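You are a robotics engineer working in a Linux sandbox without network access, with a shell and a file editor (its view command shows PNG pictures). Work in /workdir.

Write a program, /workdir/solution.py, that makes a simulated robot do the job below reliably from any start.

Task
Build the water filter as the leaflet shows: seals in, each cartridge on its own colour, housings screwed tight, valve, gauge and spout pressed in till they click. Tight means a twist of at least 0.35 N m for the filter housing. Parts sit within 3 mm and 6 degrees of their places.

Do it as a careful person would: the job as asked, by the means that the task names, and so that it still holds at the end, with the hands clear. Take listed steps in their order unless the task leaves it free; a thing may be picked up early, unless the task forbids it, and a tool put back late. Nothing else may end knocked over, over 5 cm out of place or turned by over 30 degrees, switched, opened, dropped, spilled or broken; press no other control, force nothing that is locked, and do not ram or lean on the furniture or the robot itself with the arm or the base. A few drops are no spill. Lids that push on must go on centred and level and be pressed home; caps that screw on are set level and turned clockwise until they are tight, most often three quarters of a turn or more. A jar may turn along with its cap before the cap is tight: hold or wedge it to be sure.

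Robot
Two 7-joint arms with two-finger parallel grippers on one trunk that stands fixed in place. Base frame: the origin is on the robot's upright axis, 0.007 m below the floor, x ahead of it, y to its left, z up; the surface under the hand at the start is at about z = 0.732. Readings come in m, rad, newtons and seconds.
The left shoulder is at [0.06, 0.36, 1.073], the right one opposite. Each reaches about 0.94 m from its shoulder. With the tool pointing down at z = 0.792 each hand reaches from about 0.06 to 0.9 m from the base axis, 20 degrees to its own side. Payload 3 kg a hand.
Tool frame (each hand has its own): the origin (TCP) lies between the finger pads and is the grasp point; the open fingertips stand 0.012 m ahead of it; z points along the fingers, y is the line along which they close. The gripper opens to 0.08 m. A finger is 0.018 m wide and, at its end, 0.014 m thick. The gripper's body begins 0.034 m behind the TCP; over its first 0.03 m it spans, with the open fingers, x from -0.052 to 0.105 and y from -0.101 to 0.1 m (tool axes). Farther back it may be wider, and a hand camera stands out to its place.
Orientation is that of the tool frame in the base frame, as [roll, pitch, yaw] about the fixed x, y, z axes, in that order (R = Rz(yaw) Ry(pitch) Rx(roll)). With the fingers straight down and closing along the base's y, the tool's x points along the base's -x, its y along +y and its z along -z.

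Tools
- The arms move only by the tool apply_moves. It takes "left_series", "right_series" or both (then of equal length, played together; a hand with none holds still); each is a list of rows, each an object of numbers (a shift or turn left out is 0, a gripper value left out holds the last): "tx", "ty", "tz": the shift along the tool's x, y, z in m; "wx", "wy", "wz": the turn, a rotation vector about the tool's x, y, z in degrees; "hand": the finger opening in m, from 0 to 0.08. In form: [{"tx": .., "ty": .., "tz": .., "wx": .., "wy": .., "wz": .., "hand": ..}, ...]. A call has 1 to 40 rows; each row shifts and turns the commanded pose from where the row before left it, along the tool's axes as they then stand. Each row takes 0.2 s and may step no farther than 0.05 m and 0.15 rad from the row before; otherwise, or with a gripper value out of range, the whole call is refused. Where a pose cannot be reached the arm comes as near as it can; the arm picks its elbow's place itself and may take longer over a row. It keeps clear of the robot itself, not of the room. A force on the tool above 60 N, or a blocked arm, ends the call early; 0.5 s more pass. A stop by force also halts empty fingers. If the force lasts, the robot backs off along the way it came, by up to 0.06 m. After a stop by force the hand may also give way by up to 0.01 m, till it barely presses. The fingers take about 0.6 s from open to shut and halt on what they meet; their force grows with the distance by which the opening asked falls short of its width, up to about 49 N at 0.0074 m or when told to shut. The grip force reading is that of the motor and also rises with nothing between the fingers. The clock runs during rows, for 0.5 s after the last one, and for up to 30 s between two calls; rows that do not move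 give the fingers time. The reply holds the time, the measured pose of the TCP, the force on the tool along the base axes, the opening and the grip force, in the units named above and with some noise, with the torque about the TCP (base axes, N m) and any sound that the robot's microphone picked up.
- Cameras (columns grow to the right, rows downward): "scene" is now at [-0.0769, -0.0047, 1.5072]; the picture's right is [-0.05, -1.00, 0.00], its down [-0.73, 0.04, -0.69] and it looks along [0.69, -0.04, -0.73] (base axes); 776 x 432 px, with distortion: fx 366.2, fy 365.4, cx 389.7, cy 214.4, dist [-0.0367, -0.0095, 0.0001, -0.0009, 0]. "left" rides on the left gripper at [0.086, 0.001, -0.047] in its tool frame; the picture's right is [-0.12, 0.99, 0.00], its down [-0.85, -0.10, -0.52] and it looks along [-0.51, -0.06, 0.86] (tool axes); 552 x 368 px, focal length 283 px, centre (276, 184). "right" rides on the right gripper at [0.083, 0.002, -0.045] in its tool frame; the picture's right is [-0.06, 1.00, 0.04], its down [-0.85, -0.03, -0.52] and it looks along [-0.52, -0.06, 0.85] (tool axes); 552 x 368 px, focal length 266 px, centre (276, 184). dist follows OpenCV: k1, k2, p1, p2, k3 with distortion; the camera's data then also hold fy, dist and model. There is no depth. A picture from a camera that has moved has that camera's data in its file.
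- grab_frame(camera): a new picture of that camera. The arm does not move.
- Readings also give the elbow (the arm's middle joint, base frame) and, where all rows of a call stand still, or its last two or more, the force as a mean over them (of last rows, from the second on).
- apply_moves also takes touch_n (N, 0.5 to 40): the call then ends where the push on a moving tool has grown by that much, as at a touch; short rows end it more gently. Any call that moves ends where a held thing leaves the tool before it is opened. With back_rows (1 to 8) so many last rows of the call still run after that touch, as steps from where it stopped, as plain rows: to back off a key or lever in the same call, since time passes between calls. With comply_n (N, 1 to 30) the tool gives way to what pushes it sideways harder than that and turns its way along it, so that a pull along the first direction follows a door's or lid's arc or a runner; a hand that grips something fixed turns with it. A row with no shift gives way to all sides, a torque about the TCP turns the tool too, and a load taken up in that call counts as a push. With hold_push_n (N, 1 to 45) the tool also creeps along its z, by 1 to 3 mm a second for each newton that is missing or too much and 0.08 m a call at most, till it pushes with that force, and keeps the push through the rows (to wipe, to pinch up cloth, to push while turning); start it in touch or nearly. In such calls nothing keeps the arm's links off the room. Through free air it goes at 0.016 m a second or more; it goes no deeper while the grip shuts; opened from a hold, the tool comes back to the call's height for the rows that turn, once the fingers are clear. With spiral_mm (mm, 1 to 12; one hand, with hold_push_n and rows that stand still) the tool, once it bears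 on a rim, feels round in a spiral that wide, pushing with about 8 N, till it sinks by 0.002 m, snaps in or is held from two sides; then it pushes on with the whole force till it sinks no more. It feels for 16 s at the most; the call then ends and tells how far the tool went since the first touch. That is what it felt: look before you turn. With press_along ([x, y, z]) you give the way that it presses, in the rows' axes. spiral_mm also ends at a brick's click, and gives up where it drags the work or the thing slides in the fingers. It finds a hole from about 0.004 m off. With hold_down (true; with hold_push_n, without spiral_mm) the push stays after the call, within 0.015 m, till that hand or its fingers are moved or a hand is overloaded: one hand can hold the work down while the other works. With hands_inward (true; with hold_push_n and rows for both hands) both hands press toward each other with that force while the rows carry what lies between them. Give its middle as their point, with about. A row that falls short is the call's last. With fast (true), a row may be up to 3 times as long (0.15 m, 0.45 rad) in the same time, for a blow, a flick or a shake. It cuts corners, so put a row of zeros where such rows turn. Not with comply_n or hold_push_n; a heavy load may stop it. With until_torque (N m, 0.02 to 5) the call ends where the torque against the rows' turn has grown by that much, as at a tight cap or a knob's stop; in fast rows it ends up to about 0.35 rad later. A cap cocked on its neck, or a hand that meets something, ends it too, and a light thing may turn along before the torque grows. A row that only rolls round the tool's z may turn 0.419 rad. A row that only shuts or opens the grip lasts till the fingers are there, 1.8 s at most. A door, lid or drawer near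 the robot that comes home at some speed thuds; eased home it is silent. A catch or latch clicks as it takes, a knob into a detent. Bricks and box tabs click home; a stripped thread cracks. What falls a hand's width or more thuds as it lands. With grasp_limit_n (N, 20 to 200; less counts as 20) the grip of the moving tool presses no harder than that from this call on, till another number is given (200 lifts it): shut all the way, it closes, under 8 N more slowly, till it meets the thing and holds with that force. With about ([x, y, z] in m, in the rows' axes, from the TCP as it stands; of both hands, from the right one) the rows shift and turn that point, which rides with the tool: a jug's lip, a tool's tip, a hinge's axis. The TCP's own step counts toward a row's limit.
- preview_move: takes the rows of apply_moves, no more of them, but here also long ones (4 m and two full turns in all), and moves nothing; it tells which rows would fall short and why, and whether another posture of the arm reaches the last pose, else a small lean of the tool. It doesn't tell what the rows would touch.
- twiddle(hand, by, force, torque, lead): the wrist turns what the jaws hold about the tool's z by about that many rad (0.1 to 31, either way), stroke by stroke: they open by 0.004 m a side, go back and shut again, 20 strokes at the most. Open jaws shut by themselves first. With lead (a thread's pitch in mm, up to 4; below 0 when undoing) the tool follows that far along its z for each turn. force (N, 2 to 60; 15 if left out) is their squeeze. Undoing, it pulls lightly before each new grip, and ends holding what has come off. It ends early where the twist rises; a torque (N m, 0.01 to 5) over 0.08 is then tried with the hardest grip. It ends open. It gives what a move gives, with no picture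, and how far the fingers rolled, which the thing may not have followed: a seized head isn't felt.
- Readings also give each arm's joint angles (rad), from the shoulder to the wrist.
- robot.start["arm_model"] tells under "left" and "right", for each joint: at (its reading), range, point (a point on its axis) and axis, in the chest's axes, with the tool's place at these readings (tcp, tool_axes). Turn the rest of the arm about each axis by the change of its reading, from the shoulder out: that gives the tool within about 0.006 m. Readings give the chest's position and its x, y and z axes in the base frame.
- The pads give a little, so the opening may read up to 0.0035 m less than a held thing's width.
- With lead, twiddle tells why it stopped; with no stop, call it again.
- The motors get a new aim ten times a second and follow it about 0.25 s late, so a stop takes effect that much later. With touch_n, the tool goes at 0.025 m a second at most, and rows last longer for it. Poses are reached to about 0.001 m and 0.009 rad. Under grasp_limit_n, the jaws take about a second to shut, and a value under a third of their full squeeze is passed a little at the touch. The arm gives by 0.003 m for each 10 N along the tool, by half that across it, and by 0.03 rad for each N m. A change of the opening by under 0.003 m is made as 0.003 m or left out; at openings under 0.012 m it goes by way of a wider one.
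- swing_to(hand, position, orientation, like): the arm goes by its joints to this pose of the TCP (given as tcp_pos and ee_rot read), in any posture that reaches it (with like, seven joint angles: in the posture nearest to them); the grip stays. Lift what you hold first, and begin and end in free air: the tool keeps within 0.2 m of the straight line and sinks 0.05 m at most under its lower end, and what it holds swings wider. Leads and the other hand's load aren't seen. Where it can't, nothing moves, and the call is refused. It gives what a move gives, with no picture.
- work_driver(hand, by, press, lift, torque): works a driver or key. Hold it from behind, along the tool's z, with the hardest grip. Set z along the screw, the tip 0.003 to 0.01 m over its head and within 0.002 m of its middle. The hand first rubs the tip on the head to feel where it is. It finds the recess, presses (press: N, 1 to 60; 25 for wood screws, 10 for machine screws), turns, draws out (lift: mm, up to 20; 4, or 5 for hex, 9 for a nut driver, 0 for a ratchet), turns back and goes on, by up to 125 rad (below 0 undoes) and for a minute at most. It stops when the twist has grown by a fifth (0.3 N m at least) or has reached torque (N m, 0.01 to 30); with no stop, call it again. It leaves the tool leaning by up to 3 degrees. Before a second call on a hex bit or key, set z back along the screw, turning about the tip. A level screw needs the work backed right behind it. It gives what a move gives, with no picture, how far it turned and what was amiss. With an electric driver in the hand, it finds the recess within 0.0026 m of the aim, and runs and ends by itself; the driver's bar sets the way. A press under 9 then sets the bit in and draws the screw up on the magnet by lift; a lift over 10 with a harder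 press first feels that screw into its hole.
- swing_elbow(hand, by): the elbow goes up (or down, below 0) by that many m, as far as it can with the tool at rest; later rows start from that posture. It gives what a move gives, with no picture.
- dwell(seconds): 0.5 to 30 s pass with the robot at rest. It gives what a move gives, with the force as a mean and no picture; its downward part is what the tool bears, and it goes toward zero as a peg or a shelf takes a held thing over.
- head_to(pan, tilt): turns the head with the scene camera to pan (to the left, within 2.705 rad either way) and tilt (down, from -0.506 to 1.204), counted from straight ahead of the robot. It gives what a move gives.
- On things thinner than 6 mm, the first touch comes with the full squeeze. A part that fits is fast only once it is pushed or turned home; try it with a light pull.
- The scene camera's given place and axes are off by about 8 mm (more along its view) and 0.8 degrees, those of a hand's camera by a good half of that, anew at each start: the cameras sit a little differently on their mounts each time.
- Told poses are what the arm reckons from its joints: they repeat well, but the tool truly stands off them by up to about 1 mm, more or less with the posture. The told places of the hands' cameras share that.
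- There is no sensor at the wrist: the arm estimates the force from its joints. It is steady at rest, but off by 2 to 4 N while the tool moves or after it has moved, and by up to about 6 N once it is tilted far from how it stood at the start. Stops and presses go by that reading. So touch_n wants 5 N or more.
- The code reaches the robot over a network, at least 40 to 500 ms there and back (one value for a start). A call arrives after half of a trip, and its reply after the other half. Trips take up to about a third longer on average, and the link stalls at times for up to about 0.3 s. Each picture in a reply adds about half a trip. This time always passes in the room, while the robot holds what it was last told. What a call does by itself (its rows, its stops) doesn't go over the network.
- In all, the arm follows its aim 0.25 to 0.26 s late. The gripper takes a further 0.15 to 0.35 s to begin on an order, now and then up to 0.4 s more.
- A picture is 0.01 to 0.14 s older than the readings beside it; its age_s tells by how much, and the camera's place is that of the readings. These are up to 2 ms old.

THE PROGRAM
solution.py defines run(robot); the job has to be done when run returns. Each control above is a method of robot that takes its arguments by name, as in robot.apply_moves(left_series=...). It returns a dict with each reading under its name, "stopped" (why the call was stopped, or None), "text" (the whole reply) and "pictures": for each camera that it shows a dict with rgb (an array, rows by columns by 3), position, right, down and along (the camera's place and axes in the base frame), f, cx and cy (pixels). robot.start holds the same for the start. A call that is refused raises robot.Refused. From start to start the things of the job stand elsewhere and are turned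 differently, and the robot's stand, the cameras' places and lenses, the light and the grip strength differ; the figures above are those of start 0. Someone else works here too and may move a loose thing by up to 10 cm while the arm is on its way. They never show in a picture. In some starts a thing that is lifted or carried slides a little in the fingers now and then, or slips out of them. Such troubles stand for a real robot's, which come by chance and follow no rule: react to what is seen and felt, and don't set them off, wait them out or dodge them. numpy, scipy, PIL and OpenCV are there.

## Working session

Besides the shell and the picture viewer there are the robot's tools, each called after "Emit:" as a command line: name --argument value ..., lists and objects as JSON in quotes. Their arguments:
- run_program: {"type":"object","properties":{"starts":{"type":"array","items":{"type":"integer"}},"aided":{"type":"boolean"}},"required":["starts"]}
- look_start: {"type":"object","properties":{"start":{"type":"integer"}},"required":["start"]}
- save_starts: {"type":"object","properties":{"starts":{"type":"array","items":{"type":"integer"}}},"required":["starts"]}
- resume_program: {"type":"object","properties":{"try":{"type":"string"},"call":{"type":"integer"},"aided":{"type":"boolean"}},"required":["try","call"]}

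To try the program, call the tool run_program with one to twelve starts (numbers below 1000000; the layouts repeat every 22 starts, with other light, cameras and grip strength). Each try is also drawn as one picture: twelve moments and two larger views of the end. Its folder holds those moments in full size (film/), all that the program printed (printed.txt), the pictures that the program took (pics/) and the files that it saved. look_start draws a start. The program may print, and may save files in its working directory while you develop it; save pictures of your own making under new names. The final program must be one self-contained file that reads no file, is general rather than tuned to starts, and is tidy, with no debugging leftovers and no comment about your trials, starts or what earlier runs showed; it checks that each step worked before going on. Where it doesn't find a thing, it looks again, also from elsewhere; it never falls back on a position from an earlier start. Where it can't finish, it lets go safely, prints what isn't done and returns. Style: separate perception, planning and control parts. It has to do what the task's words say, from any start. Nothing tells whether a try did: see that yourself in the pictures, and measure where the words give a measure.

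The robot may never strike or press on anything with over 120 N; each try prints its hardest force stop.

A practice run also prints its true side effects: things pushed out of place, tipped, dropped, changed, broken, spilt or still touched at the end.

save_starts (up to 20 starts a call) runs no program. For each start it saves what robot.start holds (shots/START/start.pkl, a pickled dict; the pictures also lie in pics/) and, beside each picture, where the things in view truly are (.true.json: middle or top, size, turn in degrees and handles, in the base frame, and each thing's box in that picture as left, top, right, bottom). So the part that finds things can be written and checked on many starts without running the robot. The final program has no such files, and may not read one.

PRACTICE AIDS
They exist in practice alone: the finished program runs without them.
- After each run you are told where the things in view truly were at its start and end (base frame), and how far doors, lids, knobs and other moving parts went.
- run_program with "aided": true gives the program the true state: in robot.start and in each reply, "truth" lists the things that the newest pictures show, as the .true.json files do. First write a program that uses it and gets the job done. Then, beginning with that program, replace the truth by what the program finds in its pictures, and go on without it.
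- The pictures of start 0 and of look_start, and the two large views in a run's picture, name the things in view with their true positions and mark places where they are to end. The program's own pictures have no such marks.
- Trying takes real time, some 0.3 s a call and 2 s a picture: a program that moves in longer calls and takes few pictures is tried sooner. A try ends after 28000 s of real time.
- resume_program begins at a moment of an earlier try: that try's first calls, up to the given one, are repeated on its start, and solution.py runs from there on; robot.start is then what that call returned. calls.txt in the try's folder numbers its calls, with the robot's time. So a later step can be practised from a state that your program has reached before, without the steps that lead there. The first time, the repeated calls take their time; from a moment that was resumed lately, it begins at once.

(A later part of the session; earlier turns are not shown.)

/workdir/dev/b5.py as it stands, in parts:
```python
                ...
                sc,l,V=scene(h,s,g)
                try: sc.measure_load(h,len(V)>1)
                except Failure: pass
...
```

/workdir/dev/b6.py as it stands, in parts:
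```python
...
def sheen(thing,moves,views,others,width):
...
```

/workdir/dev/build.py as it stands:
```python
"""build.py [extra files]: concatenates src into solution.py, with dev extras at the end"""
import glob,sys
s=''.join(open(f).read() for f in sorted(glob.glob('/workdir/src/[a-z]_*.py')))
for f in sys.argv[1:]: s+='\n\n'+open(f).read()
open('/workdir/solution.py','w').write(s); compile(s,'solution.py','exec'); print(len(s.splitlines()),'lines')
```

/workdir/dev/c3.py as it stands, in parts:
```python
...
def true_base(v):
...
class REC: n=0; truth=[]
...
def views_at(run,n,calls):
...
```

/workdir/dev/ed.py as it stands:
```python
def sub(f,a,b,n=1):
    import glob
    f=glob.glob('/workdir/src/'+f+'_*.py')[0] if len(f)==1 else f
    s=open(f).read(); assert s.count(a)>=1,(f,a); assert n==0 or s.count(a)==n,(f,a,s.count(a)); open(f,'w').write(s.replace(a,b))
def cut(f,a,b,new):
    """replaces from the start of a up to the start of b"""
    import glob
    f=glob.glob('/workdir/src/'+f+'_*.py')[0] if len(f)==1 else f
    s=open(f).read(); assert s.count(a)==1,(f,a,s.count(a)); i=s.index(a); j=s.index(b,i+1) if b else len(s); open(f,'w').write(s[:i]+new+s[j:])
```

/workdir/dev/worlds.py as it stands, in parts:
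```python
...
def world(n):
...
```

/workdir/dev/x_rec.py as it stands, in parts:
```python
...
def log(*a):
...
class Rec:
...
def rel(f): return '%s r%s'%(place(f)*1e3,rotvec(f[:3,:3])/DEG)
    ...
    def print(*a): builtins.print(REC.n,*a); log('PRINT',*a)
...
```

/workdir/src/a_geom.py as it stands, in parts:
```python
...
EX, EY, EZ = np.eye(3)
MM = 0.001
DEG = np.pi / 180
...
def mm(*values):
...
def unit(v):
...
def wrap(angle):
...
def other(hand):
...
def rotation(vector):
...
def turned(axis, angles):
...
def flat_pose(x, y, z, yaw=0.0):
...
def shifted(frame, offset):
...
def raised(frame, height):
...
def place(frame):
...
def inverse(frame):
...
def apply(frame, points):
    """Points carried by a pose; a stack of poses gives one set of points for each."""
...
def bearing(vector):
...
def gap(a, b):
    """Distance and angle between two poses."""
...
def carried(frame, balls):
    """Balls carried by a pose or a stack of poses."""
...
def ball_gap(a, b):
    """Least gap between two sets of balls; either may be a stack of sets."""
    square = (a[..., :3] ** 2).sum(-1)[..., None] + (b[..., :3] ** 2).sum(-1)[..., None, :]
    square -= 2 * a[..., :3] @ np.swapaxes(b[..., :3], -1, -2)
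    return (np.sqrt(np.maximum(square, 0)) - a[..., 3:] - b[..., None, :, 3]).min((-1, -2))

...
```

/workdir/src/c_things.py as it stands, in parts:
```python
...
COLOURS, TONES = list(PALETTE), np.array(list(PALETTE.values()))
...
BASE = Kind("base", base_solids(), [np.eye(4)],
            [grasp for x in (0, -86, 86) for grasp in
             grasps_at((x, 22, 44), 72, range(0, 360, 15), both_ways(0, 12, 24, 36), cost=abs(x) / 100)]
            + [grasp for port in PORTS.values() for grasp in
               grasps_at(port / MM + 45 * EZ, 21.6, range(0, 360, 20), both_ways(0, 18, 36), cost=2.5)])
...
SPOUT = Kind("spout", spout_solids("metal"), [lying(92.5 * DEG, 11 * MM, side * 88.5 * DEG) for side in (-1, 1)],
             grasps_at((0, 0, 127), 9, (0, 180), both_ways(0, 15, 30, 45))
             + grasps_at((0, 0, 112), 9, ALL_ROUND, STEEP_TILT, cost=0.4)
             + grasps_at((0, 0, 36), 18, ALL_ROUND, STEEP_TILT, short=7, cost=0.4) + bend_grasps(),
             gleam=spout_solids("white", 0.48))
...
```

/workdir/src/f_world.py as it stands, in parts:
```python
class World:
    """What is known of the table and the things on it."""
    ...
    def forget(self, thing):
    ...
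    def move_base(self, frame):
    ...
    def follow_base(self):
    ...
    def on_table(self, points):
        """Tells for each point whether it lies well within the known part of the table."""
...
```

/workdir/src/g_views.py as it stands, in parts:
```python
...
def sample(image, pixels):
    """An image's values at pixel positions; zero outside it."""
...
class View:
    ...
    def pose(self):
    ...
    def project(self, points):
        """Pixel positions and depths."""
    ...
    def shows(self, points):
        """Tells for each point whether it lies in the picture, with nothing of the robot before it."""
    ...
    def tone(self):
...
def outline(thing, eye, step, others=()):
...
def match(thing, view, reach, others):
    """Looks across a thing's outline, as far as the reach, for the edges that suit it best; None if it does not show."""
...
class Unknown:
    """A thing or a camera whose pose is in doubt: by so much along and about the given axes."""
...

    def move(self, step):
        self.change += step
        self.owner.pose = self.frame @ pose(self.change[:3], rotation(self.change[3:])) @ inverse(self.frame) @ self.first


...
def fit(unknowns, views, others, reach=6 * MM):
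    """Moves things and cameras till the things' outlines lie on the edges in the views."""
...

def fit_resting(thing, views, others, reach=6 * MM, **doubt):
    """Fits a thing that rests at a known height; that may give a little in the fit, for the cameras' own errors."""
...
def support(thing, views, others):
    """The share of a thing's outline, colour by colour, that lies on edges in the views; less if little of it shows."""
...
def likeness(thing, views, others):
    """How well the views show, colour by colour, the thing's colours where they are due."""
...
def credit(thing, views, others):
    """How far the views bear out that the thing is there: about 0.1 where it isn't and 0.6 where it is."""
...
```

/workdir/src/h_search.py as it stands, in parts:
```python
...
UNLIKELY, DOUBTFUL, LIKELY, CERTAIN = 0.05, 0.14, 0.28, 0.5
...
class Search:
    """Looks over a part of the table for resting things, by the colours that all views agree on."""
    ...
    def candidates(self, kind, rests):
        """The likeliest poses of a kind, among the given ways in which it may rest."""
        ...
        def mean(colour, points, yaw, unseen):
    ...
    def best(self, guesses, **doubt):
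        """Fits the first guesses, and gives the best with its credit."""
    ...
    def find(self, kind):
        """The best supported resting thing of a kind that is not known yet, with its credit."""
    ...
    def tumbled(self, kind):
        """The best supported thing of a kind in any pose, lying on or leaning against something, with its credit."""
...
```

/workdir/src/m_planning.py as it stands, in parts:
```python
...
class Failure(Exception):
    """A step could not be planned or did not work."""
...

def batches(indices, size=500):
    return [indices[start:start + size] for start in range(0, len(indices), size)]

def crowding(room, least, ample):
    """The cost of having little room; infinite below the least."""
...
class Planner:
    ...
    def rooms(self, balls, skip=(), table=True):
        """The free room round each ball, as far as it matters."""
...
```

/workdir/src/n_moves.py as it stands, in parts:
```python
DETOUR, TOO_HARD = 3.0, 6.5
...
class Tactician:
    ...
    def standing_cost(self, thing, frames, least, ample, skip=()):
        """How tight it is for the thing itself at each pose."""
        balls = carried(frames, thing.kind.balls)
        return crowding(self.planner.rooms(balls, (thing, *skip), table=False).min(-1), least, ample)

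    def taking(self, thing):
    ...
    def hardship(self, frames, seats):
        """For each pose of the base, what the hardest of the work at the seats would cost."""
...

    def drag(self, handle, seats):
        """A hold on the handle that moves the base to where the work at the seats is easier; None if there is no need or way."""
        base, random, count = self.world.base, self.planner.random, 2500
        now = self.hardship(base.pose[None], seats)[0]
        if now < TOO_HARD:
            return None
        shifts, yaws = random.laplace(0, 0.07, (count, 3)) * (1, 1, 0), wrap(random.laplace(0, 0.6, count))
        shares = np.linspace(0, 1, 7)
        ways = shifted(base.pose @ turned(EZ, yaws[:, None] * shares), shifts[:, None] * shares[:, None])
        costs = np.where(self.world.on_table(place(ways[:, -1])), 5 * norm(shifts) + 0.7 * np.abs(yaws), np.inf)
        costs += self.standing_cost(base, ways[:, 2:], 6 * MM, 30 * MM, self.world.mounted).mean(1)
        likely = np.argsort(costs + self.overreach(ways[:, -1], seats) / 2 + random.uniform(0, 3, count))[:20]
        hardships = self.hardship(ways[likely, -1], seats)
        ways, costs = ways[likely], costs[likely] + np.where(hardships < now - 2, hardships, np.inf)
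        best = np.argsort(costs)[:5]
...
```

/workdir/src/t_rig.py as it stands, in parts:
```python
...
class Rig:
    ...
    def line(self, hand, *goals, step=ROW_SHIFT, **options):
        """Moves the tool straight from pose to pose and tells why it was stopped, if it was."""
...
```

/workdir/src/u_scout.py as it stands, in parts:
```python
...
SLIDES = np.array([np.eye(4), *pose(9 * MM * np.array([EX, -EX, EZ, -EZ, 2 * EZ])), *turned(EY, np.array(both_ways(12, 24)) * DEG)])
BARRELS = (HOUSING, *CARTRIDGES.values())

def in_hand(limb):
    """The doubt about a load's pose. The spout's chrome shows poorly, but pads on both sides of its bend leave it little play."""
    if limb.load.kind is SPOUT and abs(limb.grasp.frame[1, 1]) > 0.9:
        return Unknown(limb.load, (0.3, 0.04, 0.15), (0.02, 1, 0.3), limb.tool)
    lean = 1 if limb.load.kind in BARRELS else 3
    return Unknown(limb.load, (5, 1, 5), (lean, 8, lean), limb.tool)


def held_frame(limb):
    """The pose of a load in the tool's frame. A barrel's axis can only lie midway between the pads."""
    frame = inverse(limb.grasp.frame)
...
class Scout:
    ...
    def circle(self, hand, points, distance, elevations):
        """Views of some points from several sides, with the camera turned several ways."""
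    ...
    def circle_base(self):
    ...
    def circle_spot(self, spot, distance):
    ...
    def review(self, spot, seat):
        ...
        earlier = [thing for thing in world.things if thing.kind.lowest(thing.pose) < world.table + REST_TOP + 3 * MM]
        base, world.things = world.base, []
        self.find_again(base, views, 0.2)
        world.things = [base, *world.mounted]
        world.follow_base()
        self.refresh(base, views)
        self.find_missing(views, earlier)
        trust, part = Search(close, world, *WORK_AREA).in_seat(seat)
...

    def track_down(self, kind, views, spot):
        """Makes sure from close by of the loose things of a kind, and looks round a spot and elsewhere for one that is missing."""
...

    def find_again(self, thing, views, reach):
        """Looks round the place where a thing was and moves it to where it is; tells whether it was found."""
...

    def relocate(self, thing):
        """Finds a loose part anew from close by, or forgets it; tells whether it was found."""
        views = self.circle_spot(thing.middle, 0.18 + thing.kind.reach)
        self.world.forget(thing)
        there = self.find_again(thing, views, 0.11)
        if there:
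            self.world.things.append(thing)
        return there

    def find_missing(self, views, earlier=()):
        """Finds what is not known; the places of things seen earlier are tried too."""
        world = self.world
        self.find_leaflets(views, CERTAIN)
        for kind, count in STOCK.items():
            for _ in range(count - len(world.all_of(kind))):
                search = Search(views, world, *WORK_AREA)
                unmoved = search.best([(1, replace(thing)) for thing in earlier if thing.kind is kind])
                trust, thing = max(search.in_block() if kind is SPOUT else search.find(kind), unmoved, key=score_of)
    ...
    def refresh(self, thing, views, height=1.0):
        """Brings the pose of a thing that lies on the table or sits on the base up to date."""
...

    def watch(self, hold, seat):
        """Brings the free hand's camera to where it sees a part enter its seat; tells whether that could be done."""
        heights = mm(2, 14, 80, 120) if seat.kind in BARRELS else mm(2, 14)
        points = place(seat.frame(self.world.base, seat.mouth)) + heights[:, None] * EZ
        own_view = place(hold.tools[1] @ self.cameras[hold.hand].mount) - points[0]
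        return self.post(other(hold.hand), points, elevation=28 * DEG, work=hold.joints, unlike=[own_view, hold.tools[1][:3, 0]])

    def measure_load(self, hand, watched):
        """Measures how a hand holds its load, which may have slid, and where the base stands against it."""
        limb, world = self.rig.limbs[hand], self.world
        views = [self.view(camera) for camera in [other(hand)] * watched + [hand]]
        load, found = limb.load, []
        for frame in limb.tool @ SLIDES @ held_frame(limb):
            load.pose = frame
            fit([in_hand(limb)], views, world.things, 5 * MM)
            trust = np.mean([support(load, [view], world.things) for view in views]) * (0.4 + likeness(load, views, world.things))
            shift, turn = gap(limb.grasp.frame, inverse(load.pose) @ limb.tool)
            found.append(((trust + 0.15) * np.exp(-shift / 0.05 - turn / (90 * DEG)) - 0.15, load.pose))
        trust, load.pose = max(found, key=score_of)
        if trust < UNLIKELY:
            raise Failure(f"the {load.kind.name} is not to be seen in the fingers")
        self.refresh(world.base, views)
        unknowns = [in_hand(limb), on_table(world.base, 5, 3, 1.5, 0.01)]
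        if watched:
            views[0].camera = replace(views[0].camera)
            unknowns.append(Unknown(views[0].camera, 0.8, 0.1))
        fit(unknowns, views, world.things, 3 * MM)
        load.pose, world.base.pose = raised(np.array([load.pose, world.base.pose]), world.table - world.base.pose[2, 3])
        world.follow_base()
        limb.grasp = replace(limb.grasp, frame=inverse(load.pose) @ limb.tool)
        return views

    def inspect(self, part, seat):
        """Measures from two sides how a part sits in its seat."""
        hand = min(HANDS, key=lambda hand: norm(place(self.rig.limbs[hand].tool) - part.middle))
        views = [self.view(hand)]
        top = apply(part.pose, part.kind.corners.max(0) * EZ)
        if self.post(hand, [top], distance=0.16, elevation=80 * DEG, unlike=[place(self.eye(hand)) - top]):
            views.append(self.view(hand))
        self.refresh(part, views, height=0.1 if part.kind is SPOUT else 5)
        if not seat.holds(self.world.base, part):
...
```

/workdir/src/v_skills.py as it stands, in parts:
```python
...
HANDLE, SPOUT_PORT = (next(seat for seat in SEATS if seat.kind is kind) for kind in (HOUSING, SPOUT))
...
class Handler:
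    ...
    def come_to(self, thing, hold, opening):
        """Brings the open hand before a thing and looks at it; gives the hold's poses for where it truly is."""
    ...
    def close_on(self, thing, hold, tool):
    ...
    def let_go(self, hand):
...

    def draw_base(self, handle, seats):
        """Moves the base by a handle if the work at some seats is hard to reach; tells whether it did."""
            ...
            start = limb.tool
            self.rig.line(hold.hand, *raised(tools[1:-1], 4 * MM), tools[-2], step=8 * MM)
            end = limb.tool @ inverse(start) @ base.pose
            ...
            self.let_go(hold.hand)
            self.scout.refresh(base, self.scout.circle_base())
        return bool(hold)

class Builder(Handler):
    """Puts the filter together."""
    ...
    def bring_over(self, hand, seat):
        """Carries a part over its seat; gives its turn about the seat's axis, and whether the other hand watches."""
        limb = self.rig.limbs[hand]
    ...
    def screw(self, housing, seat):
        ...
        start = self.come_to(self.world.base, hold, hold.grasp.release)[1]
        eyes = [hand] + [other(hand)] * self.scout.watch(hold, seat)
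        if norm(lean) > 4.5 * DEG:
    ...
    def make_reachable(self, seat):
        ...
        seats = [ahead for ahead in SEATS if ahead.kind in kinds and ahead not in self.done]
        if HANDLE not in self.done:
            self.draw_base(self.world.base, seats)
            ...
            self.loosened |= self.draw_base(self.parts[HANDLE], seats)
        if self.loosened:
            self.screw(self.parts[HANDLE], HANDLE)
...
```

```bash
cd /workdir && cp -r src data/src_039 && cat > /tmp/e1.py <<'EOF'
exec(open('/workdir/dev/ed.py').read())
sub('a','''    square = (a[..., :3] ** 2).sum(-1)[..., None] + (b''','''    if a.ndim > b.ndim and len(a) > 1 and a.size * b.size > 3e7:
        return np.concatenate([ball_gap(half, b) for half in np.array_split(a, 2)])
    square = (a[..., :3] ** 2).sum(-1)[..., None] + (b''')
sub('n','''        balls = carried(frames, thing.kind.balls)
        return crowding(self.planner.rooms(balls, (thing, *skip), table=False).min(-1), least, ample)
''','''        rooms = [self.planner.rooms(carried(batch, thing.kind.balls), (thing, *skip), table=False).min(-1) for batch in batches(frames, 200)]
        return crowding(np.concatenate(rooms), least, ample)
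''')
sub('m','''def batches(indices, size=500):
    return [indices[start:start + size] for start in range(0, len(indices), size)]''','''def batches(items, size=500):
    return [items[start:start + size] for start in range(0, len(items), size)]''')
cut('n','''    def drag(self, handle, seats):''','''        ways = shifted(base.pose @ turned''','''    def drag(self, handle, seats):
        """A hold on the handle that moves the base to where the work at the seats is easier; None if there is no need or way.

        By a housing the base can only be turned clockwise, since the other way undoes the thread.
        """
        base, random, count = self.world.base, self.planner.random, 2500
        now = self.hardship(base.pose[None], seats)[0]
        if now < TOO_HARD:
            return None
        shifts, yaws = random.laplace(0, 0.07, (count, 3)) * (1, 1, 0), wrap(random.laplace(0, 0.6, count))
        shares = np.linspace(0, 1, 7)
        if handle is not base:
            yaws, shares = -5.2 * random.uniform(0, 1, count) ** 2, np.linspace(0, 1, 13)
''')
EOF
python /tmp/e1.py && python dev/build.py dev/x_rec.py && cd dev && head -20 vis.py && export OMP_NUM_THREADS=1 && (python q1.py 19 7 > /tmp/o1.txt 2>&1 & python q1.py 9 14 > /tmp/o2.txt 2>&1; wait; cat /tmp/o1.txt /tmp/o2.txt)
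```

```text
2756 lines
from load import *
import time
def survey(n):
    d=pickle.load(open(f'/workdir/data/s{n}.pkl','rb')); arms={h:Arm(d['start'],h) for h in HANDS}
    cams={h:Camera(d['mounts'][h]) for h in HANDS}; views=[]
    for c,p,l in d['views'][1:]:
        L={h:Limb(arms[h],*l[h]) for h in HANDS}
        views.append(View(p,cams[c],np.vstack([carried(L[c].tool,finger_balls(L[c].opening)),L[other(c)].balls()])))
    G=Grid((.42,-.4),(.85,.35),.01).points(.73).reshape(-1,3)
    for c in cams.values():
        px=[v.rgb[tuple(v.project(G[v.shows(G)])[0].astype(int).T[::-1])] for v in views if v.camera is c]; c.grey=np.median(np.vstack(px),0)
    return d,cams,views
def draw(v,things,sc=1,crop=None,others=None):
    im=cv2.resize(np.clip(v.rgb/v.camera.grey*95,0,255).astype(np.uint8)[...,::-1],None,fx=sc,fy=sc,interpolation=cv2.INTER_CUBIC)
    for t in things:
        l=outline(t,place(v.pose),max(.002,5/sc*norm(t.middle-place(v.pose))/v.focal),others or things); l=l[v.shows(l.points)]
        for p in (v.project(l.points)[0]+.5)*sc-.5:
            x,y=int(round(p[0])),int(round(p[1])); im[y:y+1+(sc>1),x:x+1+(sc>1)]=(0,255,0)
    if crop is not None:
        c=((v.project(crop[0])[0]+.5)*sc).astype(int); r=crop[1]; im=np.pad(im,((r,r),(r,r),(0,0))); c=np.clip(c,0,[552*sc-1,368*sc-1]).astype(int); im=im[c[1]:c[1]+2*r,c[0]:c[0]+2*r]
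19 H0.0 ho:l66/1.7 ho:l66/5.6D ho:l42/0.8 Hinf DRAG9 47/146 c6.9 ->3.1 va:l66/4.9 H0.7 ga:l54/4.5 H0.3 sp:r0/0.9 t174
7 H0.0 ho:r78/6.8 ho:r90/2.5 ho:l54/1.2 H5.7 va:r66/8.1 H0.7 ga:l54/6.8D H0.4 sp:r0/0.5 t88
peak MB 281.66015625
9 H0.0 ho:l66/1.8 ho:l42/1.8 ho:l54/1.2 Hinf DRAG9 59/136 c5.3 ->2.4 va:r135/14.6D H0.6 ga:r54/1.2 H0.3 sp:r0/0.4 t163
14 H0.0 ho:r66/1.2 ho:r66/1.5 ho:l0/0.3 H6.7 DRAG9 23/28 c3.7 ->2.9 va:r90/11.3D H1.1 ga:r66/2.0 H0.5 sp:r30/0.9 t172
peak MB 301.30078125
```

```bash
cd /workdir && python dev/lg.py 039_start19 500 900 200 'PRINT|=====|in_seat|relocate|pick|left the|found base|refresh base' | head -60; cat dev/replay.py | head -60
```

```text
531 found base 0.02 [758.5 75.0 749.2]
531 found base 0.19 [805.2 82.0 749.2]
531 refresh base moved [-.92 -1.8 .00] 1.3deg sup 0.12 like 0.16 TE [44.0 7.4 .45] yaw 120.0 tilt 0
531 PRINT valve: the base is not where it was
566 found base 0.02 [760.2 71.5 749.2]
566 found base 0.17 [805.2 82.0 749.2]
566 refresh base moved [.06 -.85 .00] 0.8deg sup 0.12 like 0.15 TE [43.9 8.3 .45] yaw 120.0 tilt 0
566 PRINT valve: the base is not where it was
601 found base 0.02 [759.1 64.7 749.2]
601 found base 0.18 [805.2 82.0 749.2]
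601 refresh base moved [.90 -.05 .00] 1.3deg sup 0.11 like 0.15 TE [43.0 8.3 .45] yaw 120.0 tilt 0
601 PRINT valve: the base is not where it was
637 found base 0.02 [759.9 73.1 749.2]
637 found base 0.17 [805.2 82.1 749.2]
637 refresh base moved [-1.4 -.12 .00] 0.7deg sup 0.13 like 0.19 TE [44.4 8.4 .45] yaw 120.0 tilt 0
637 PRINT valve: the base is not where it was
672 found base 0.02 [757.1 74.5 749.2]
672 found base 0.19 [805.3 81.9 749.2]
672 refresh base moved [.68 .24 .00] 0.7deg sup 0.12 like 0.17 TE [43.7 8.2 .45] yaw 120.0 tilt 0
672 PRINT valve: the base is not where it was
707 found base 0.02 [762.0 71.9 749.2]
707 found base 0.19 [805.3 82.0 749.2]
707 refresh base moved [.67 .03 .00] 0.2deg sup 0.12 like 0.19 TE [43.1 8.2 .45] yaw 120.0 tilt 0
707 PRINT valve: the base is not where it was
707 PRINT Stopped: the valve could not be fitted.
708 PRINT Not done: valve, gauge, spout.
708 PRINT real 1895 cpu 269
"""replay.py RUN [upto] [own]: runs the current src (or the run's own solution) against a recording; log in /tmp/replay.txt"""
import glob,sys,pickle,cv2,numpy as np
if 'own' in sys.argv:
    exec(compile(open(glob.glob(f'/workdir/runs/{sys.argv[1]}*/solution.py')[0]).read(),'own','exec'),globals())
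else:
    for f in sorted(glob.glob('/workdir/src/[a-z]_*.py'))+['/workdir/dev/x_rec.py']: exec(compile(open(f).read(),f,'exec'),globals())
def records(run):
    out=[]
    with open(glob.glob(f'/workdir/runs/{run}*/rec.pkl')[0],'rb') as f:
        while True:
            try: out.append(pickle.load(f))
            except EOFError: return out
def decode(r):
    return dict(r,pictures={c:dict(p,rgb=cv2.imdecode(p['rgb'],1)) for c,p in r['pictures'].items()}) if isinstance(r,dict) and r.get('pictures') else r
class End(BaseException): pass
class Replay:
    replay=True
    class Refused(Exception): pass
    def __init__(s,run,upto=None): s.R=records(run)[:upto]; s.start=decode(s.R[0][2]); s.i=0
    def __getattr__(s,name):
        def f(**kw):
            s.i+=1
            if s.i>=len(s.R): raise End(f'end of record at {s.i}: {name}')
            if s.R[s.i][0]!=name: raise End(f'diverged at {s.i}: {name} vs {s.R[s.i][0]}')
            if isinstance(s.R[s.i][2],str): raise s.Refused(s.R[s.i][2])
            return decode(s.R[s.i][2])
        return f
if __name__=='__main__':
    try: run(Replay(sys.argv[1],int(sys.argv[2])+1 if len(sys.argv)>2 else None))
    except End as e: print(e)
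```

```bash
cd /workdir && cat > /tmp/e2.py <<'EOF'
exec(open('/workdir/dev/ed.py').read())
sub('u','''        base, world.things = world.base, []
        self.find_again(base, views, 0.2)
        world.things = [base, *world.mounted]
        world.follow_base()
        self.refresh(base, views)
''','''        base, world.things = world.base, [world.base, *world.mounted]
        self.refind_base(views)
''')
sub('u','''    def track_down(self''','''    def refind_base(self, views):
        """Finds the base, with all that sits on it, round the place where it should be."""
        world, base = self.world, self.world.base

        def try_out(frame, *reaches):
            world.move_base(frame)
            for reach in reaches:
                fit_resting(base, views, world.things, reach * MM, shift=1.5 * reach)
                world.follow_base()
            return credit(base, views, world.things), base.pose

        found = [try_out(base.pose, 6)]
        if found[0][0] < 0.8 * CERTAIN:
            guesses = Search(views, World(world.table), base.middle - 0.25, base.middle + 0.25).candidates(BASE, [0])
            found += [try_out(guess.pose @ turn, 25, 12, 5) for _, guess in guesses[:4] for turn in turned(EZ, circle(2))]
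        world.move_base(max(found, key=score_of)[1])
        self.refresh(base, views)

    def track_down(self''')
cut('u','''    def find_again(self, thing, views, reach):''','''    def find_missing(self''','''    def relocate(self, thing):
        """Finds a loose part anew from close by, or forgets it; tells whether it was found."""
        kind, views = thing.kind, self.circle_spot(thing.middle, 0.18 + thing.kind.reach)
        self.world.forget(thing)
        search = Search(views, self.world, thing.middle - 0.11, thing.middle + 0.11)
        trust, found = search.best([(1, replace(thing))], tilt=3 * kind.wobble)
        if kind is not SPOUT or trust < DOUBTFUL:
            trust, found = max((1.2 * trust, found), search.find(kind), key=score_of)
        if trust < 0.8 * CERTAIN and kind is not SPOUT:
            odd_trust, odd = search.tumbled(kind)
            trust, found = max((trust, found), (0.75 * odd_trust, odd), key=score_of)
        if trust > (DOUBTFUL if kind is SPOUT else 0.75 * LIKELY):
            thing.pose = found.pose
            self.world.things.append(thing)
        return thing in self.world.things

''')
sub('v','''            self.rig.line(hold.hand, *raised(tools[1:-1], 4 * MM), tools[-2], step=8 * MM)''','''            self.rig.line(hold.hand, *raised(tools[1:-1], (4 if handle is base else 9) * MM), tools[-2], step=8 * MM)''')
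sub('v','''            self.scout.refresh(base, self.scout.circle_base())''','''            self.scout.refind_base(self.scout.circle_base())''')
EOF
python /tmp/e2.py; grep -n "find_again" src/*.py dev/*.py | head; cd dev; cat > /tmp/t1.py <<'EOF'
exec(open('/workdir/dev/c3.py').read())
import time
run='039_start19'
for n,a in ((496,484),(531,497),(601,567)):
    b,V=views_at(run,n-1,range(a,n+1)); w=b.world; REC.truth=V[0].truth
    if n>500: w.things=[w.base,*w.mounted]
    t=time.time(); b.scout.refind_base(V); print(n,len(V),credit(w.base,V,w.things),rel(inverse(true_base(V[0]))@w.base.pose),time.time()-t)
    f=w.base.pose; w.move_base(f@turned(EZ,np.pi)); fit_resting(w.base,V,w.things,.012); w.follow_base(); print('  half turn',credit(w.base,V,w.things))
EOF
python ../dev/lg.py 039_start19 470 500 160 | cut -c1-160 | tail -32; OMP_NUM_THREADS=1 python /tmp/t1.py
```

```text
473 pic left
474 l swing p[552.7 88.1 982.9] F[2.3 2.1 -.70] T[-0.08 0.06 -0.1 ] w65.9 q[-0.02 0.04 0.52 2.42 0.01 0.28 0.21]
475 pic left
476 l swing p[477.0 417.2 1047.7] F[1.4 -.20 -.30] T[-0.04 -0.22 -0.11] w65.9 q[-0.12 -0.26 0.21 2.44 -0.6 1.21 -0.38]
477 pic left
478 l swing p[489.8 395.5 1063.9] F[1.0 1.8 -1.9] T[-0.09 0.07 -0.16] w65.9 q[-0.14 -0.24 0.1 2.33 -0.08 1.23 -0.94]
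479 pic left
480 l swing p[727.4 364.2 1046.3] F[.30 2.0 -.30] T[-0.31 -0.06 -0.23] w65.9 q[-0.13 0.19 0.09 2.14 -0.44 0.18 -2.03]
481 pic left
482 l swing p[743.5 175.4 1053.4] F[.60 1.3 .10] T[-0.12 -0.08 -0.22] w65.9 q[ 0.05 0.31 0.23 1.89 -0.49 0.48 -1.75]
483 pic left
484 l swing p[488.9 113.1 1053.5] F[1.1 1.0 -1.2] T[ 0.05 0.11 -0.13] w65.9 q[ 0.21 0.14 0.27 1.9 0.09 1.55 -0.47]
485 pic left
486 l swing p[300.2 499.5 1159.2] F[1.6 .40 -.40] T[ 0.08 -0.06 0.11] w65.9 q[-0.26 -0.94 -0.19 2.61 -0.15 1.47 -0.35]
487 r swing p[428.6 -675.8 1054.1] F[.00 .20 -.80] T[-0.2 0.16 0.05] w66.6 q[-0.11 -0.22 -0.45 2.38 -0.67 0.99 -0.82]
488 pic right
489 r swing p[379.4 -446.8 1050.6] F[.80 .00 -.10] T[-0.17 0.33 -0.17] w66.6 q[ 0.01 -0.36 -0.3 2.44 0.01 1.5 -0.31]
490 pic right
491 r swing p[725.9 -490.7 1045.7] F[-1.1 -.30 .10] T[0.05 0.07 0.12] w66.6 q[-0.13 0.23 -0.12 2.1 -0.64 0.12 -1.83]
492 pic right
493 r swing p[754.7 -207.9 1040.2] F[-.70 .30 -.10] T[ 0.08 0.19 -0.21] w66.6 q[-0.11 0.35 0.29 2.07 -0.28 -0.09 -2.56]
494 pic right
495 r swing p[428.8 -278.4 1054.4] F[1.3 -.40 -1.9] T[-0.05 0.46 -0.2 ] w66.6 q[-0.02 -0.28 0.25 2.37 0.01 1.41 -0.59]
496 pic right
496 found base 0.02 [760.3 68.7 749.2]
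496 found base 0.18 [805.5 82.0 749.2]
496 refresh base moved [-.10 -.71 .00] 0.5deg sup 0.12 like 0.15 TE [43.0 5.7 .45] yaw 120.0 tilt 0
496 PRINT valve: the base is not where it was
497 r swing p[300.5 -500.1 1159.4] F[-.70 -.10 -1.2] T[0. 0.14 0.05] w66.6 q[-0.26 -0.94 -0.19 2.6 -0.15 1.47 -0.36]
498 l swing p[594.6 434.6 1139.0] F[-.30 2.8 .30] T[-0.33 -0.19 -0.09] w65.9 q[-0.01 -0.2 -0.08 2.2 -0.21 0.89 -1.56]
499 l swing p[782.2 175.6 962.3] F[1.0 2.3 -.20] T[-0.22 0.01 -0.21] w65.9 q[ 0.22 0.53 0.03 1.79 -0.24 0.31 -2.79]
500 pic left
496 6 0.09574445592036847 [-26.3  -30.83   0.3 ] r[ -0.     0.   150.62] 5.183656692504883
  half turn 0.0146396060222277
531 16 0.6132099678120143 [-0.58 -1.01  0.3 ] r[-0.    0.    0.15] 16.46107006072998
  half turn 0.049159532862692125
601 16 0.6142279880209958 [-0.62 -1.02  0.3 ] r[0.   0.   0.09] 16.491039037704468
  half turn 0.053988111247940826
```

```bash
cd /workdir/dev && python lg.py 039_start19 430 470 140 'PRINT|=====|refresh|pic' | tail -22; cat > /tmp/t1.py <<'EOF'
exec(open('/workdir/dev/c3.py').read())
import time
run='039_start19'
for n,a in ((461,445),):
    b,V=views_at(run,n-1,range(a,n+1)); w=b.world; REC.truth=V[0].truth
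    t=time.time(); b.scout.refind_base(V); print(n,len(V),credit(w.base,V,w.things),rel(inverse(true_base(V[0]))@w.base.pose),time.time()-t)
EOF
OMP_NUM_THREADS=1 python /tmp/t1.py
```

```text
432 pic left
434 pic left
434 refresh base moved [.57 -.01 .00] 0.1deg sup 0.73 like 0.83 TE [-.16 -.39 .45] yaw 118.0 tilt 0
434 refresh housing moved [.64 -.07 -2.0] 0.5deg sup 0.54 like 0.94 [86.5 22.0 30.0] r[-.51 -.33 105.1] TE [-1.0 -.67 1.7] yaw -25.0 tilt 0
434 ===== valve
437 pic left
437 refresh base moved [.11 -.17 .00] 0.0deg sup 0.71 like 0.60 TE [-.27 -.22 .45] yaw 118.0 tilt 0
446 pic right
449 pic right
452 pic right
457 pic left
460 pic left
463 pic left
463 refresh base moved [-1.1 .52 .00] 0.1deg sup 0.11 like 0.11 TE [43.0 4.9 .45] yaw 120.0 tilt 0
463 PRINT valve: the base is not where it was
465 pic left
467 pic left
469 pic left
461 5 0.038095394654494914 [-27.47 286.09   0.3 ] r[ -0.     0.   -13.43] 6.700429439544678
```

```bash
cd /workdir/dev && cat > /tmp/t1.py <<'EOF'
exec(open('/workdir/dev/c3.py').read())
import time
run='039_start19'
for n,a in ((463,445),):
    b,V=views_at(run,n-1,range(a,n+1)); w=b.world; REC.truth=V[0].truth
    t=time.time()
    try: b.scout.refind_base(V)
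    except Failure as f: print(f)
    print(n,len(V),credit(w.base,V,w.things),support(w.base,V,w.things),rel(inverse(true_base(V[0]))@w.base.pose),time.time()-t)
    w.move_base(true_base(V[0])); print(credit(w.base,V,w.things))
    for s,g in Search(V, World(w.table), w.base.middle - 0.25, w.base.middle + 0.25).candidates(BASE, [0])[:8]: print(s,rel(inverse(true_base(V[0]))@g.pose))
EOF
OMP_NUM_THREADS=1 python /tmp/t1.py
```

```text
the base is not where it was
463 6 0.04708195871493955 0.18403306452019444 [-38.14 298.01   0.3 ] r[  0.     0.   171.73] 7.335899353027344
0.190994843314517
0.12079062219907666 [-25.01 284.33   0.3 ] r[  0.   0. -16.]
0.10069380633146219 [-37.24 296.31   0.3 ] r[  0.   0. 164.]
0.08933783505468382 [-122.11  307.58    0.3 ] r[  0.   0. 179.]
0.07199649064624852 [-63.22 -16.33   0.3 ] r[  0.   0. 164.]
```

```bash
cd /workdir && cat > /tmp/e3.py <<'EOF'
exec(open('/workdir/dev/ed.py').read())
sub('u','''        world.move_base(max(found, key=score_of)[1])
        self.refresh(base, views)
''','''        trust, frame = max(found, key=score_of)
        world.move_base(frame if trust > 0.75 * LIKELY else expected)
        if base.pose is expected:
            raise Failure("the base is not where it should be")
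''')
sub('u','''        world, base = self.world, self.world.base

        def try_out(frame, *reaches):''','''        world, base, expected = self.world, self.world.base, self.world.base.pose

        def try_out(frame, *reaches):''')
sub('u','''        found = [try_out(base.pose, 6)]''','''        found = [try_out(expected, 8, 3)]''')
cut('v','''    def draw_base(self, handle, seats):''','''class Builder''','''    def draw_base(self, handle, hold):
        """Moves the base by a handle, with its weight taken off the table."""
        base, limb = self.world.base, self.rig.limbs[hold.hand]
        tools = self.come_to(base, hold, hold.grasp.release)
        self.close_on(handle, hold, tools[1])
        start = limb.tool
        self.rig.line(hold.hand, *raised(tools[1:-1], (4 if handle is base else 9) * MM), tools[-2], step=8 * MM)
        end = limb.tool @ inverse(start) @ base.pose
        self.world.move_base(flat_pose(*place(end)[:2], self.world.table, bearing(end[:3, 0])))
        self.let_go(hold.hand)
        self.scout.refind_base(self.scout.circle_base())


''')
cut('v','''        if HANDLE not in self.done:''','''        if self.loosened:''','''        handle = self.parts[HANDLE] if HANDLE in self.done else self.world.base
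        hold = self.tactician.drag(handle, seats)
        if hold:
            self.loosened = HANDLE in self.done
            self.draw_base(handle, hold)
''')
EOF
python /tmp/e3.py; grep -h -A14 "^[0-9]* . grip" runs/03[4-9]*/log.txt | head -0; grep -H "refresh base" runs/037_start9/log.txt runs/038_start31/log.txt runs/039_start14/log.txt | awk '{print}' | wc -l; for r in 038_start31 039_start14 039_start20 038_start8; do python - <<EOF
import re
L=open('/workdir/runs/$r/log.txt').read().split('\n'); k=0
for l in L:
    if re.match(r'\d+ pic',l): k+=1
    elif 'refresh' in l or 'load slid' in l or 'cams' in l or 'found' in l:
        if k>=5 and 'refresh base' in l: print('$r',k,l[:150])
        k=0
EOF
done
```

```text
220
038_start31 6    refresh base moved [ 0.68 -1.03  0.  ] 2.1deg sup 0.81 like 0.71  TE [0.33 0.35 0.75] yaw -32.0 tilt 0
039_start14 6    refresh base moved [-0.4  -0.17  0.  ] 0.1deg sup 0.74 like 0.80  TE [ 0.87 -0.56  1.05] yaw -54.0 tilt 0
039_start20 6    refresh base moved [ 8.93 -0.95  0.  ] 3.0deg sup 0.63 like 0.76  TE [ 0.31 -1.87  0.75] yaw -82.0 tilt 0
```

```bash
cd /workdir && cat > /tmp/e4.py <<'EOF'
exec(open('/workdir/dev/ed.py').read())
sub('g','''    def move(self, step):
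        self.change += step
        self.owner.pose = self.frame @ pose(self.change[:3], rotation(self.change[3:])) @ inverse(self.frame) @ self.first
''','''    def changed(self, change):
        return self.frame @ pose(change[..., :3], rotation(change[..., 3:])) @ inverse(self.frame) @ self.first

    def move(self, step):
        self.change += step
        self.owner.pose = self.changed(self.change)
''')
sub('g','''def fit_resting(''','''def sheen(thing, frames, views, others, width):
    """For poses near a chrome thing's own, how well its outline parts streaky metal from a calmer background."""
    met, count, metal = np.zeros(len(frames)), 0, COLOURS.index("metal")
    steps, weights = width * mm(-3.6, -2.2, -0.8, 0.8, 2.2, 3.6), (0.3, 0.3, 1, -0.6, -0.4)
    for view in views:
        eye = place(view.pose)
        line = outline(thing, eye, 5 * MM, others)
        line = line[((line.sides == metal).sum(1) == 1) & view.shows(line.points)]
        if len(line.points):
            outward = unit(np.cross(line.tangents, line.points - eye)) * np.where(line.sides[:, 1:] == metal, 1, -1)
            points = apply(frames @ inverse(thing.pose), np.vstack(line.points[:, None] + steps[:, None] * outward[:, None]))
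            light = sample(np.log(view.tone[..., 0] + 0.1), view.project(points)[0]).reshape(len(frames), -1, len(steps))
            met, count = met + (np.tanh(np.abs(np.diff(light)) / 0.12) @ weights).sum(1), count + len(line.points)
    return met / (count + 40)


def fit_chrome(unknown, views, others):
    """Moves a chrome thing to the pose with the best sheen, among ever closer random guesses; tells how good that is."""
    thing, random, best = unknown.owner, np.random.default_rng(0), np.zeros((1, 6))
    for scatter, width in ((1, 1.6), (0.35, 1.3), (0.14, 1), (0.05, 1)):
        guesses = np.vstack([best, random.choice(best, 2500) + scatter * random.standard_t(5, (2500, 6))])
        frames = unknown.changed(guesses * unknown.doubt)
        scores = sheen(thing, frames, views, others, width) - 0.004 * (guesses ** 2).sum(1)
        best, thing.pose = guesses[np.argsort(-scores)[:25]], frames[scores.argmax()]
    return scores.max()


def fit_resting(''')
cut('u','''def in_hand(limb):''','''def held_frame''','''def in_hand(limb):
    """The doubt about a load's pose. Pads on both sides of the spout's bend leave it no play but between them."""
    if limb.load.kind is SPOUT:
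        flat = abs(limb.grasp.frame[1, 1]) > 0.9 and limb.grasp.frame[2, 3] > 0.118
        return Unknown(limb.load, (4, 0.4, 4), (0.3, 8, 1) if flat and limb.grasp.tilt < 55 * DEG else (4, 8, 4), limb.tool)
    lean = 1 if limb.load.kind in BARRELS else 3
    return Unknown(limb.load, (5, 1, 5), (lean, 8, lean), limb.tool)


''')
cut('u','''    def watch(self, hold, seat):''','''    def inspect(self''','''    def watch(self, hold, seat):
        """Brings the free hand's camera to where it sees a part enter its seat.

        Gives the means to post it anew for the same purpose, or None if it finds no place.
        """
        heights = mm(2, 14, 80, 120) if seat.kind in BARRELS else mm(2, 14, 40) if seat.kind is SPOUT else mm(2, 14)
        points = place(seat.frame(self.world.base, seat.mouth)) + heights[:, None] * EZ
        own_view = place(hold.tools[1] @ self.cameras[hold.hand].mount) - points[0]
        watcher = partial(self.post, other(hold.hand), points, elevation=28 * DEG, work=hold.joints)
        return watcher if watcher(unlike=[own_view, hold.tools[1][:3, 0]]) else None

    def fit_load(self, limb, views):
        """Fits a load, starting from each of the ways in which it may have slid."""
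        load, known, found = limb.load, self.world.things, []
        for frame in limb.tool @ SLIDES @ held_frame(limb):
            load.pose = frame
            fit([in_hand(limb)], views, known, 5 * MM)
            trust = np.mean([support(load, [view], known) for view in views]) * (0.4 + likeness(load, views, known))
            shift, turn = gap(limb.grasp.frame, inverse(load.pose) @ limb.tool)
            found.append(((trust + 0.15) * np.exp(-shift / 0.05 - turn / (90 * DEG)) - 0.15, load.pose))
        trust, load.pose = max(found, key=score_of)
        if trust < UNLIKELY:
            raise Failure(f"the {load.kind.name} is not to be seen in the fingers")

    def measure_load(self, hand, watcher):
        """Measures how a hand holds its load and where the base stands against it. Chrome is watched from two sides."""
        limb, world = self.rig.limbs[hand], self.world
        load, chrome = limb.load, limb.load.kind is SPOUT
        outside = [self.view(other(hand))] if watcher else []
        if chrome and watcher and watcher(unlike=[place(outside[0].pose) - place(load.pose)] * 2):
            outside.append(self.view(other(hand)))
        views = outside + [self.view(hand)]
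        if not chrome:
            self.fit_load(limb, views)
        self.refresh(world.base, views)
        unknowns = [in_hand(limb)] * (not chrome) + [on_table(world.base, 5, 3, 1.5, 0.01)]
        for view in outside:
            view.camera = replace(view.camera)
            unknowns.append(Unknown(view.camera, 0.8, 0.1))
        fit(unknowns, views, world.things, 3 * MM)
        if chrome:
            fit_chrome(in_hand(limb), views, world.things)
        load.pose, world.base.pose = raised(np.array([load.pose, world.base.pose]), world.table - world.base.pose[2, 3])
        world.follow_base()
        limb.grasp = replace(limb.grasp, frame=inverse(load.pose) @ limb.tool)
        return views

''')
sub('v','''eyes = [hand] + [other(hand)] * self.scout.watch(hold, seat)''','''eyes = [hand, other(hand)] if self.scout.watch(hold, seat) else [hand]''')
sub('v','watched','watcher',0)
sub('v','''gives its turn about the seat's axis, and whether the other hand watches."""''','''gives its turn about the seat's axis, and the watcher if the other hand can watch."""''')
EOF
python /tmp/e4.py; cd dev; sed -i 's/sc.measure_load(h,len(V)>1)/sc.measure_load(h,(lambda **k: False) if len(V)>1 and not os.environ.get("OWN") else None)/; s/^WRONG=\(.*\)$/WRONG=eval(os.environ["WRONG"]) if os.environ.get("WRONG") else \1/' b5.py; export OMP_NUM_THREADS=1; (python b5.py > /tmp/o1.txt 2>&1 & OWN=1 python b5.py > /tmp/o2.txt 2>&1; wait; cat /tmp/o1.txt /tmp/o2.txt)
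```

```text
032_start24  F 2   0.9 -0.6 -0.6 |  0.9 -0.4 -0.6 |  0.6 -1.0 -0.2 |  1.0 -0.3 -0.5 |  0.8 -0.3 -0.5 |  0.8 -0.5 -0.6
033_start22  F 2   0.1  0.5  1.4 | -1.0  0.3  0.6 | -0.5 -0.4  0.5 | -0.8  0.3  0.7 | -0.5  0.2  0.7 |  0.2  0.6  1.4
033_start25  F 2   1.9  0.3 -0.6 |  1.9  0.1 -0.7 |  2.0  0.2 -0.7 |  1.7  0.3 -0.7 |  1.9  0.1 -0.6 |  1.8  0.1 -0.8
034_start7   F 2  -1.6  0.1  0.8 | -1.6  0.6  0.9 | -1.8  0.4  0.9 | -1.5  1.0  0.9 | -1.7  0.2  0.8 | -1.5  0.4  0.9
037_start5   F 2  -1.1 -0.2  0.3 |  0.9  0.7 -0.2 | -3.1 -1.4  0.8 | -3.0 -0.8  0.5 |  0.8  1.1 -0.5 | -3.1 -1.2  0.6
038_start6   F 2   0.5  0.1  0.1 |  1.1  1.2 -0.1 |  0.9 -0.0  0.7 |  1.2  0.5  0.2 |  1.0  0.6  0.5 |  1.2  0.1  0.6
038_start8   A 2  -0.2 -0.7 -0.5 |  0.5 -0.7 -0.9 | -0.1 -0.8 -0.0 | -0.2 -0.9  0.0 |  0.1 -0.5 -0.1 | -0.2 -0.7 -0.0
038_start10  A 2   1.2 -0.0  0.6 |  1.1 -0.2  0.6 |  0.2 -0.0  1.7 |  1.7 -0.2  1.8 |  1.2 -0.3  0.7 |  1.4 -0.2  1.6
038_start31  A 1  -0.0 -0.5  0.9 | -0.7 -0.4  2.8 | -4.1  0.0  3.3 |  1.6 -0.6 -3.5 |  0.1 -0.6  0.8 |  4.1 -0.5 -2.0
039_start11  F 2   0.8  1.8  0.3 |  0.8  1.5  0.2 |  0.6  1.1  0.3 |  0.7  1.6  0.1 |  0.7  1.2  0.1 |  0.7  1.8  0.1
039_start14  F 2   0.5 -0.6 -0.7 |  0.4 -0.9 -0.8 |  0.5 -0.7 -0.9 |  0.7 -0.5 -0.9 |  0.6 -0.2 -0.7 |  0.6 -0.6 -0.8
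039_start20  A 2   1.9  0.3 -1.4 |  1.5 -0.0 -1.3 |  1.8  0.3 -1.4 |  1.7  0.3 -1.4 |  1.6  0.1 -1.4 |  1.7 -0.2 -1.4
039_start12  F 2   4.1  0.1  7.1 |  3.0  0.7  7.5 |  1.9  1.7  4.2 |  3.3  0.6  7.5 | -1.4  1.6  0.4 |  5.7  1.1  5.7
039_start17  F 2  -6.9  3.8  6.3 | -5.9  3.5  6.2 | -5.7  3.4  5.8 | -6.3  4.8  5.9 | -2.8  3.1  4.8 | -2.5  2.9  5.1
x>2.5: [2 2 3 3 1 3] x>6: [1 0 0 1 0 0] z>3 [2 2 3 3 1 2]
032_start24  F 2 -48.8 -0.4 15.4 |-25.7 -0.2 -0.4 |-51.4 -5.0 31.2 |-89.8  4.7 28.9 |-33.9  0.0  8.8 |-28.6 -0.6  6.0
033_start22  F 2  -1.1  0.5 -2.4 | -5.6  0.5 -6.8 | -0.2  0.5  0.2 | -5.5  0.6 -6.9 | -5.6  0.7 -6.2 | -0.5  0.4 -0.9
033_start25  F 2  10.7 -0.1 -3.0 | 10.2  0.5 -5.7 |-30.1 -0.2  9.0 |  5.6  0.3 -2.9 |  1.1 -0.1 -2.5 |  5.1  0.7 -3.1
034_start7   F 2  -3.2  0.8  3.5 | -3.4  0.9  3.5 | -2.8  0.2  3.2 | -3.5  0.8  2.2 | -3.3  0.7  4.1 | -3.5  0.9  3.1
037_start5   F 2  -0.9 -1.5 -1.8 |-16.1  0.1  3.2 |-19.1 -0.4  4.9 |-17.8  0.3  4.3 |-19.6 -0.7  6.0 |-12.0 -0.8  2.6
038_start6   F 2 -34.3 -2.1  6.1 |-17.3 -0.1 -0.6 |-17.6  0.4 -0.2 |-12.1 -0.0 -4.5 |-29.1 -0.0  5.1 |-18.9 -0.3  0.8
038_start8   A 2   0.4 -0.3  0.5 |  3.9 -0.5 -0.6 |  0.3 -0.5  1.9 |  0.4 -0.5 -0.7 |  3.0 -0.2 -0.8 |  0.7 -0.5  0.5
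038_start10  A 2  -3.2  0.1 -0.4 |  4.9  0.1 -1.2 | -3.2  0.1 -0.4 | -3.4  0.1 -0.0 | -3.1  0.1 -0.2 | -3.3  0.2  0.6
038_start31  A 1  -0.0 -0.5  0.9 | -0.7 -0.4  2.8 | -4.1  0.0  3.3 |  1.6 -0.6 -3.5 |  0.1 -0.6  0.8 |  4.1 -0.5 -2.0
039_start11  F 2   4.3  1.0 -9.0 | 10.5  0.3 -5.9 |  1.0  1.3 -4.2 |  0.8  1.9 -7.7 |  6.1  0.5 -5.7 |  2.7  1.7 -4.9
039_start14  F 2  -8.1 -1.4 -9.0 | -8.2 -0.6 -7.7 |  2.0 -0.6  1.8 | -1.3 -1.0 -1.8 |  1.5 -0.4  0.4 | -3.3 -0.9 -2.9
039_start20  A 2   3.1 -0.1 -0.3 |  0.9 -0.1  1.0 |  2.3  0.1  1.1 |  0.9 -0.2  1.9 |  3.1  0.5 -1.3 | -1.3 -0.2 -0.7
039_start12  F 2  -0.3  0.7  4.6 | -6.1  1.8  0.2 |  2.5  0.7  7.5 |  2.2  0.6  7.4 | -6.2  1.7  0.3 | -3.7  1.4  4.9
039_start17  F 2  11.3  3.2  8.7 | 15.6 -2.7 11.2 |  6.9 -9.0 13.8 |  6.4 11.5  6.3 | 18.7 -1.6  9.8 | 10.3  3.6  2.8
x>2.5: [ 9 12  9  8 11 11] x>6: [5 8 5 4 6 4] z>3 [8 7 8 8 7 5]
```

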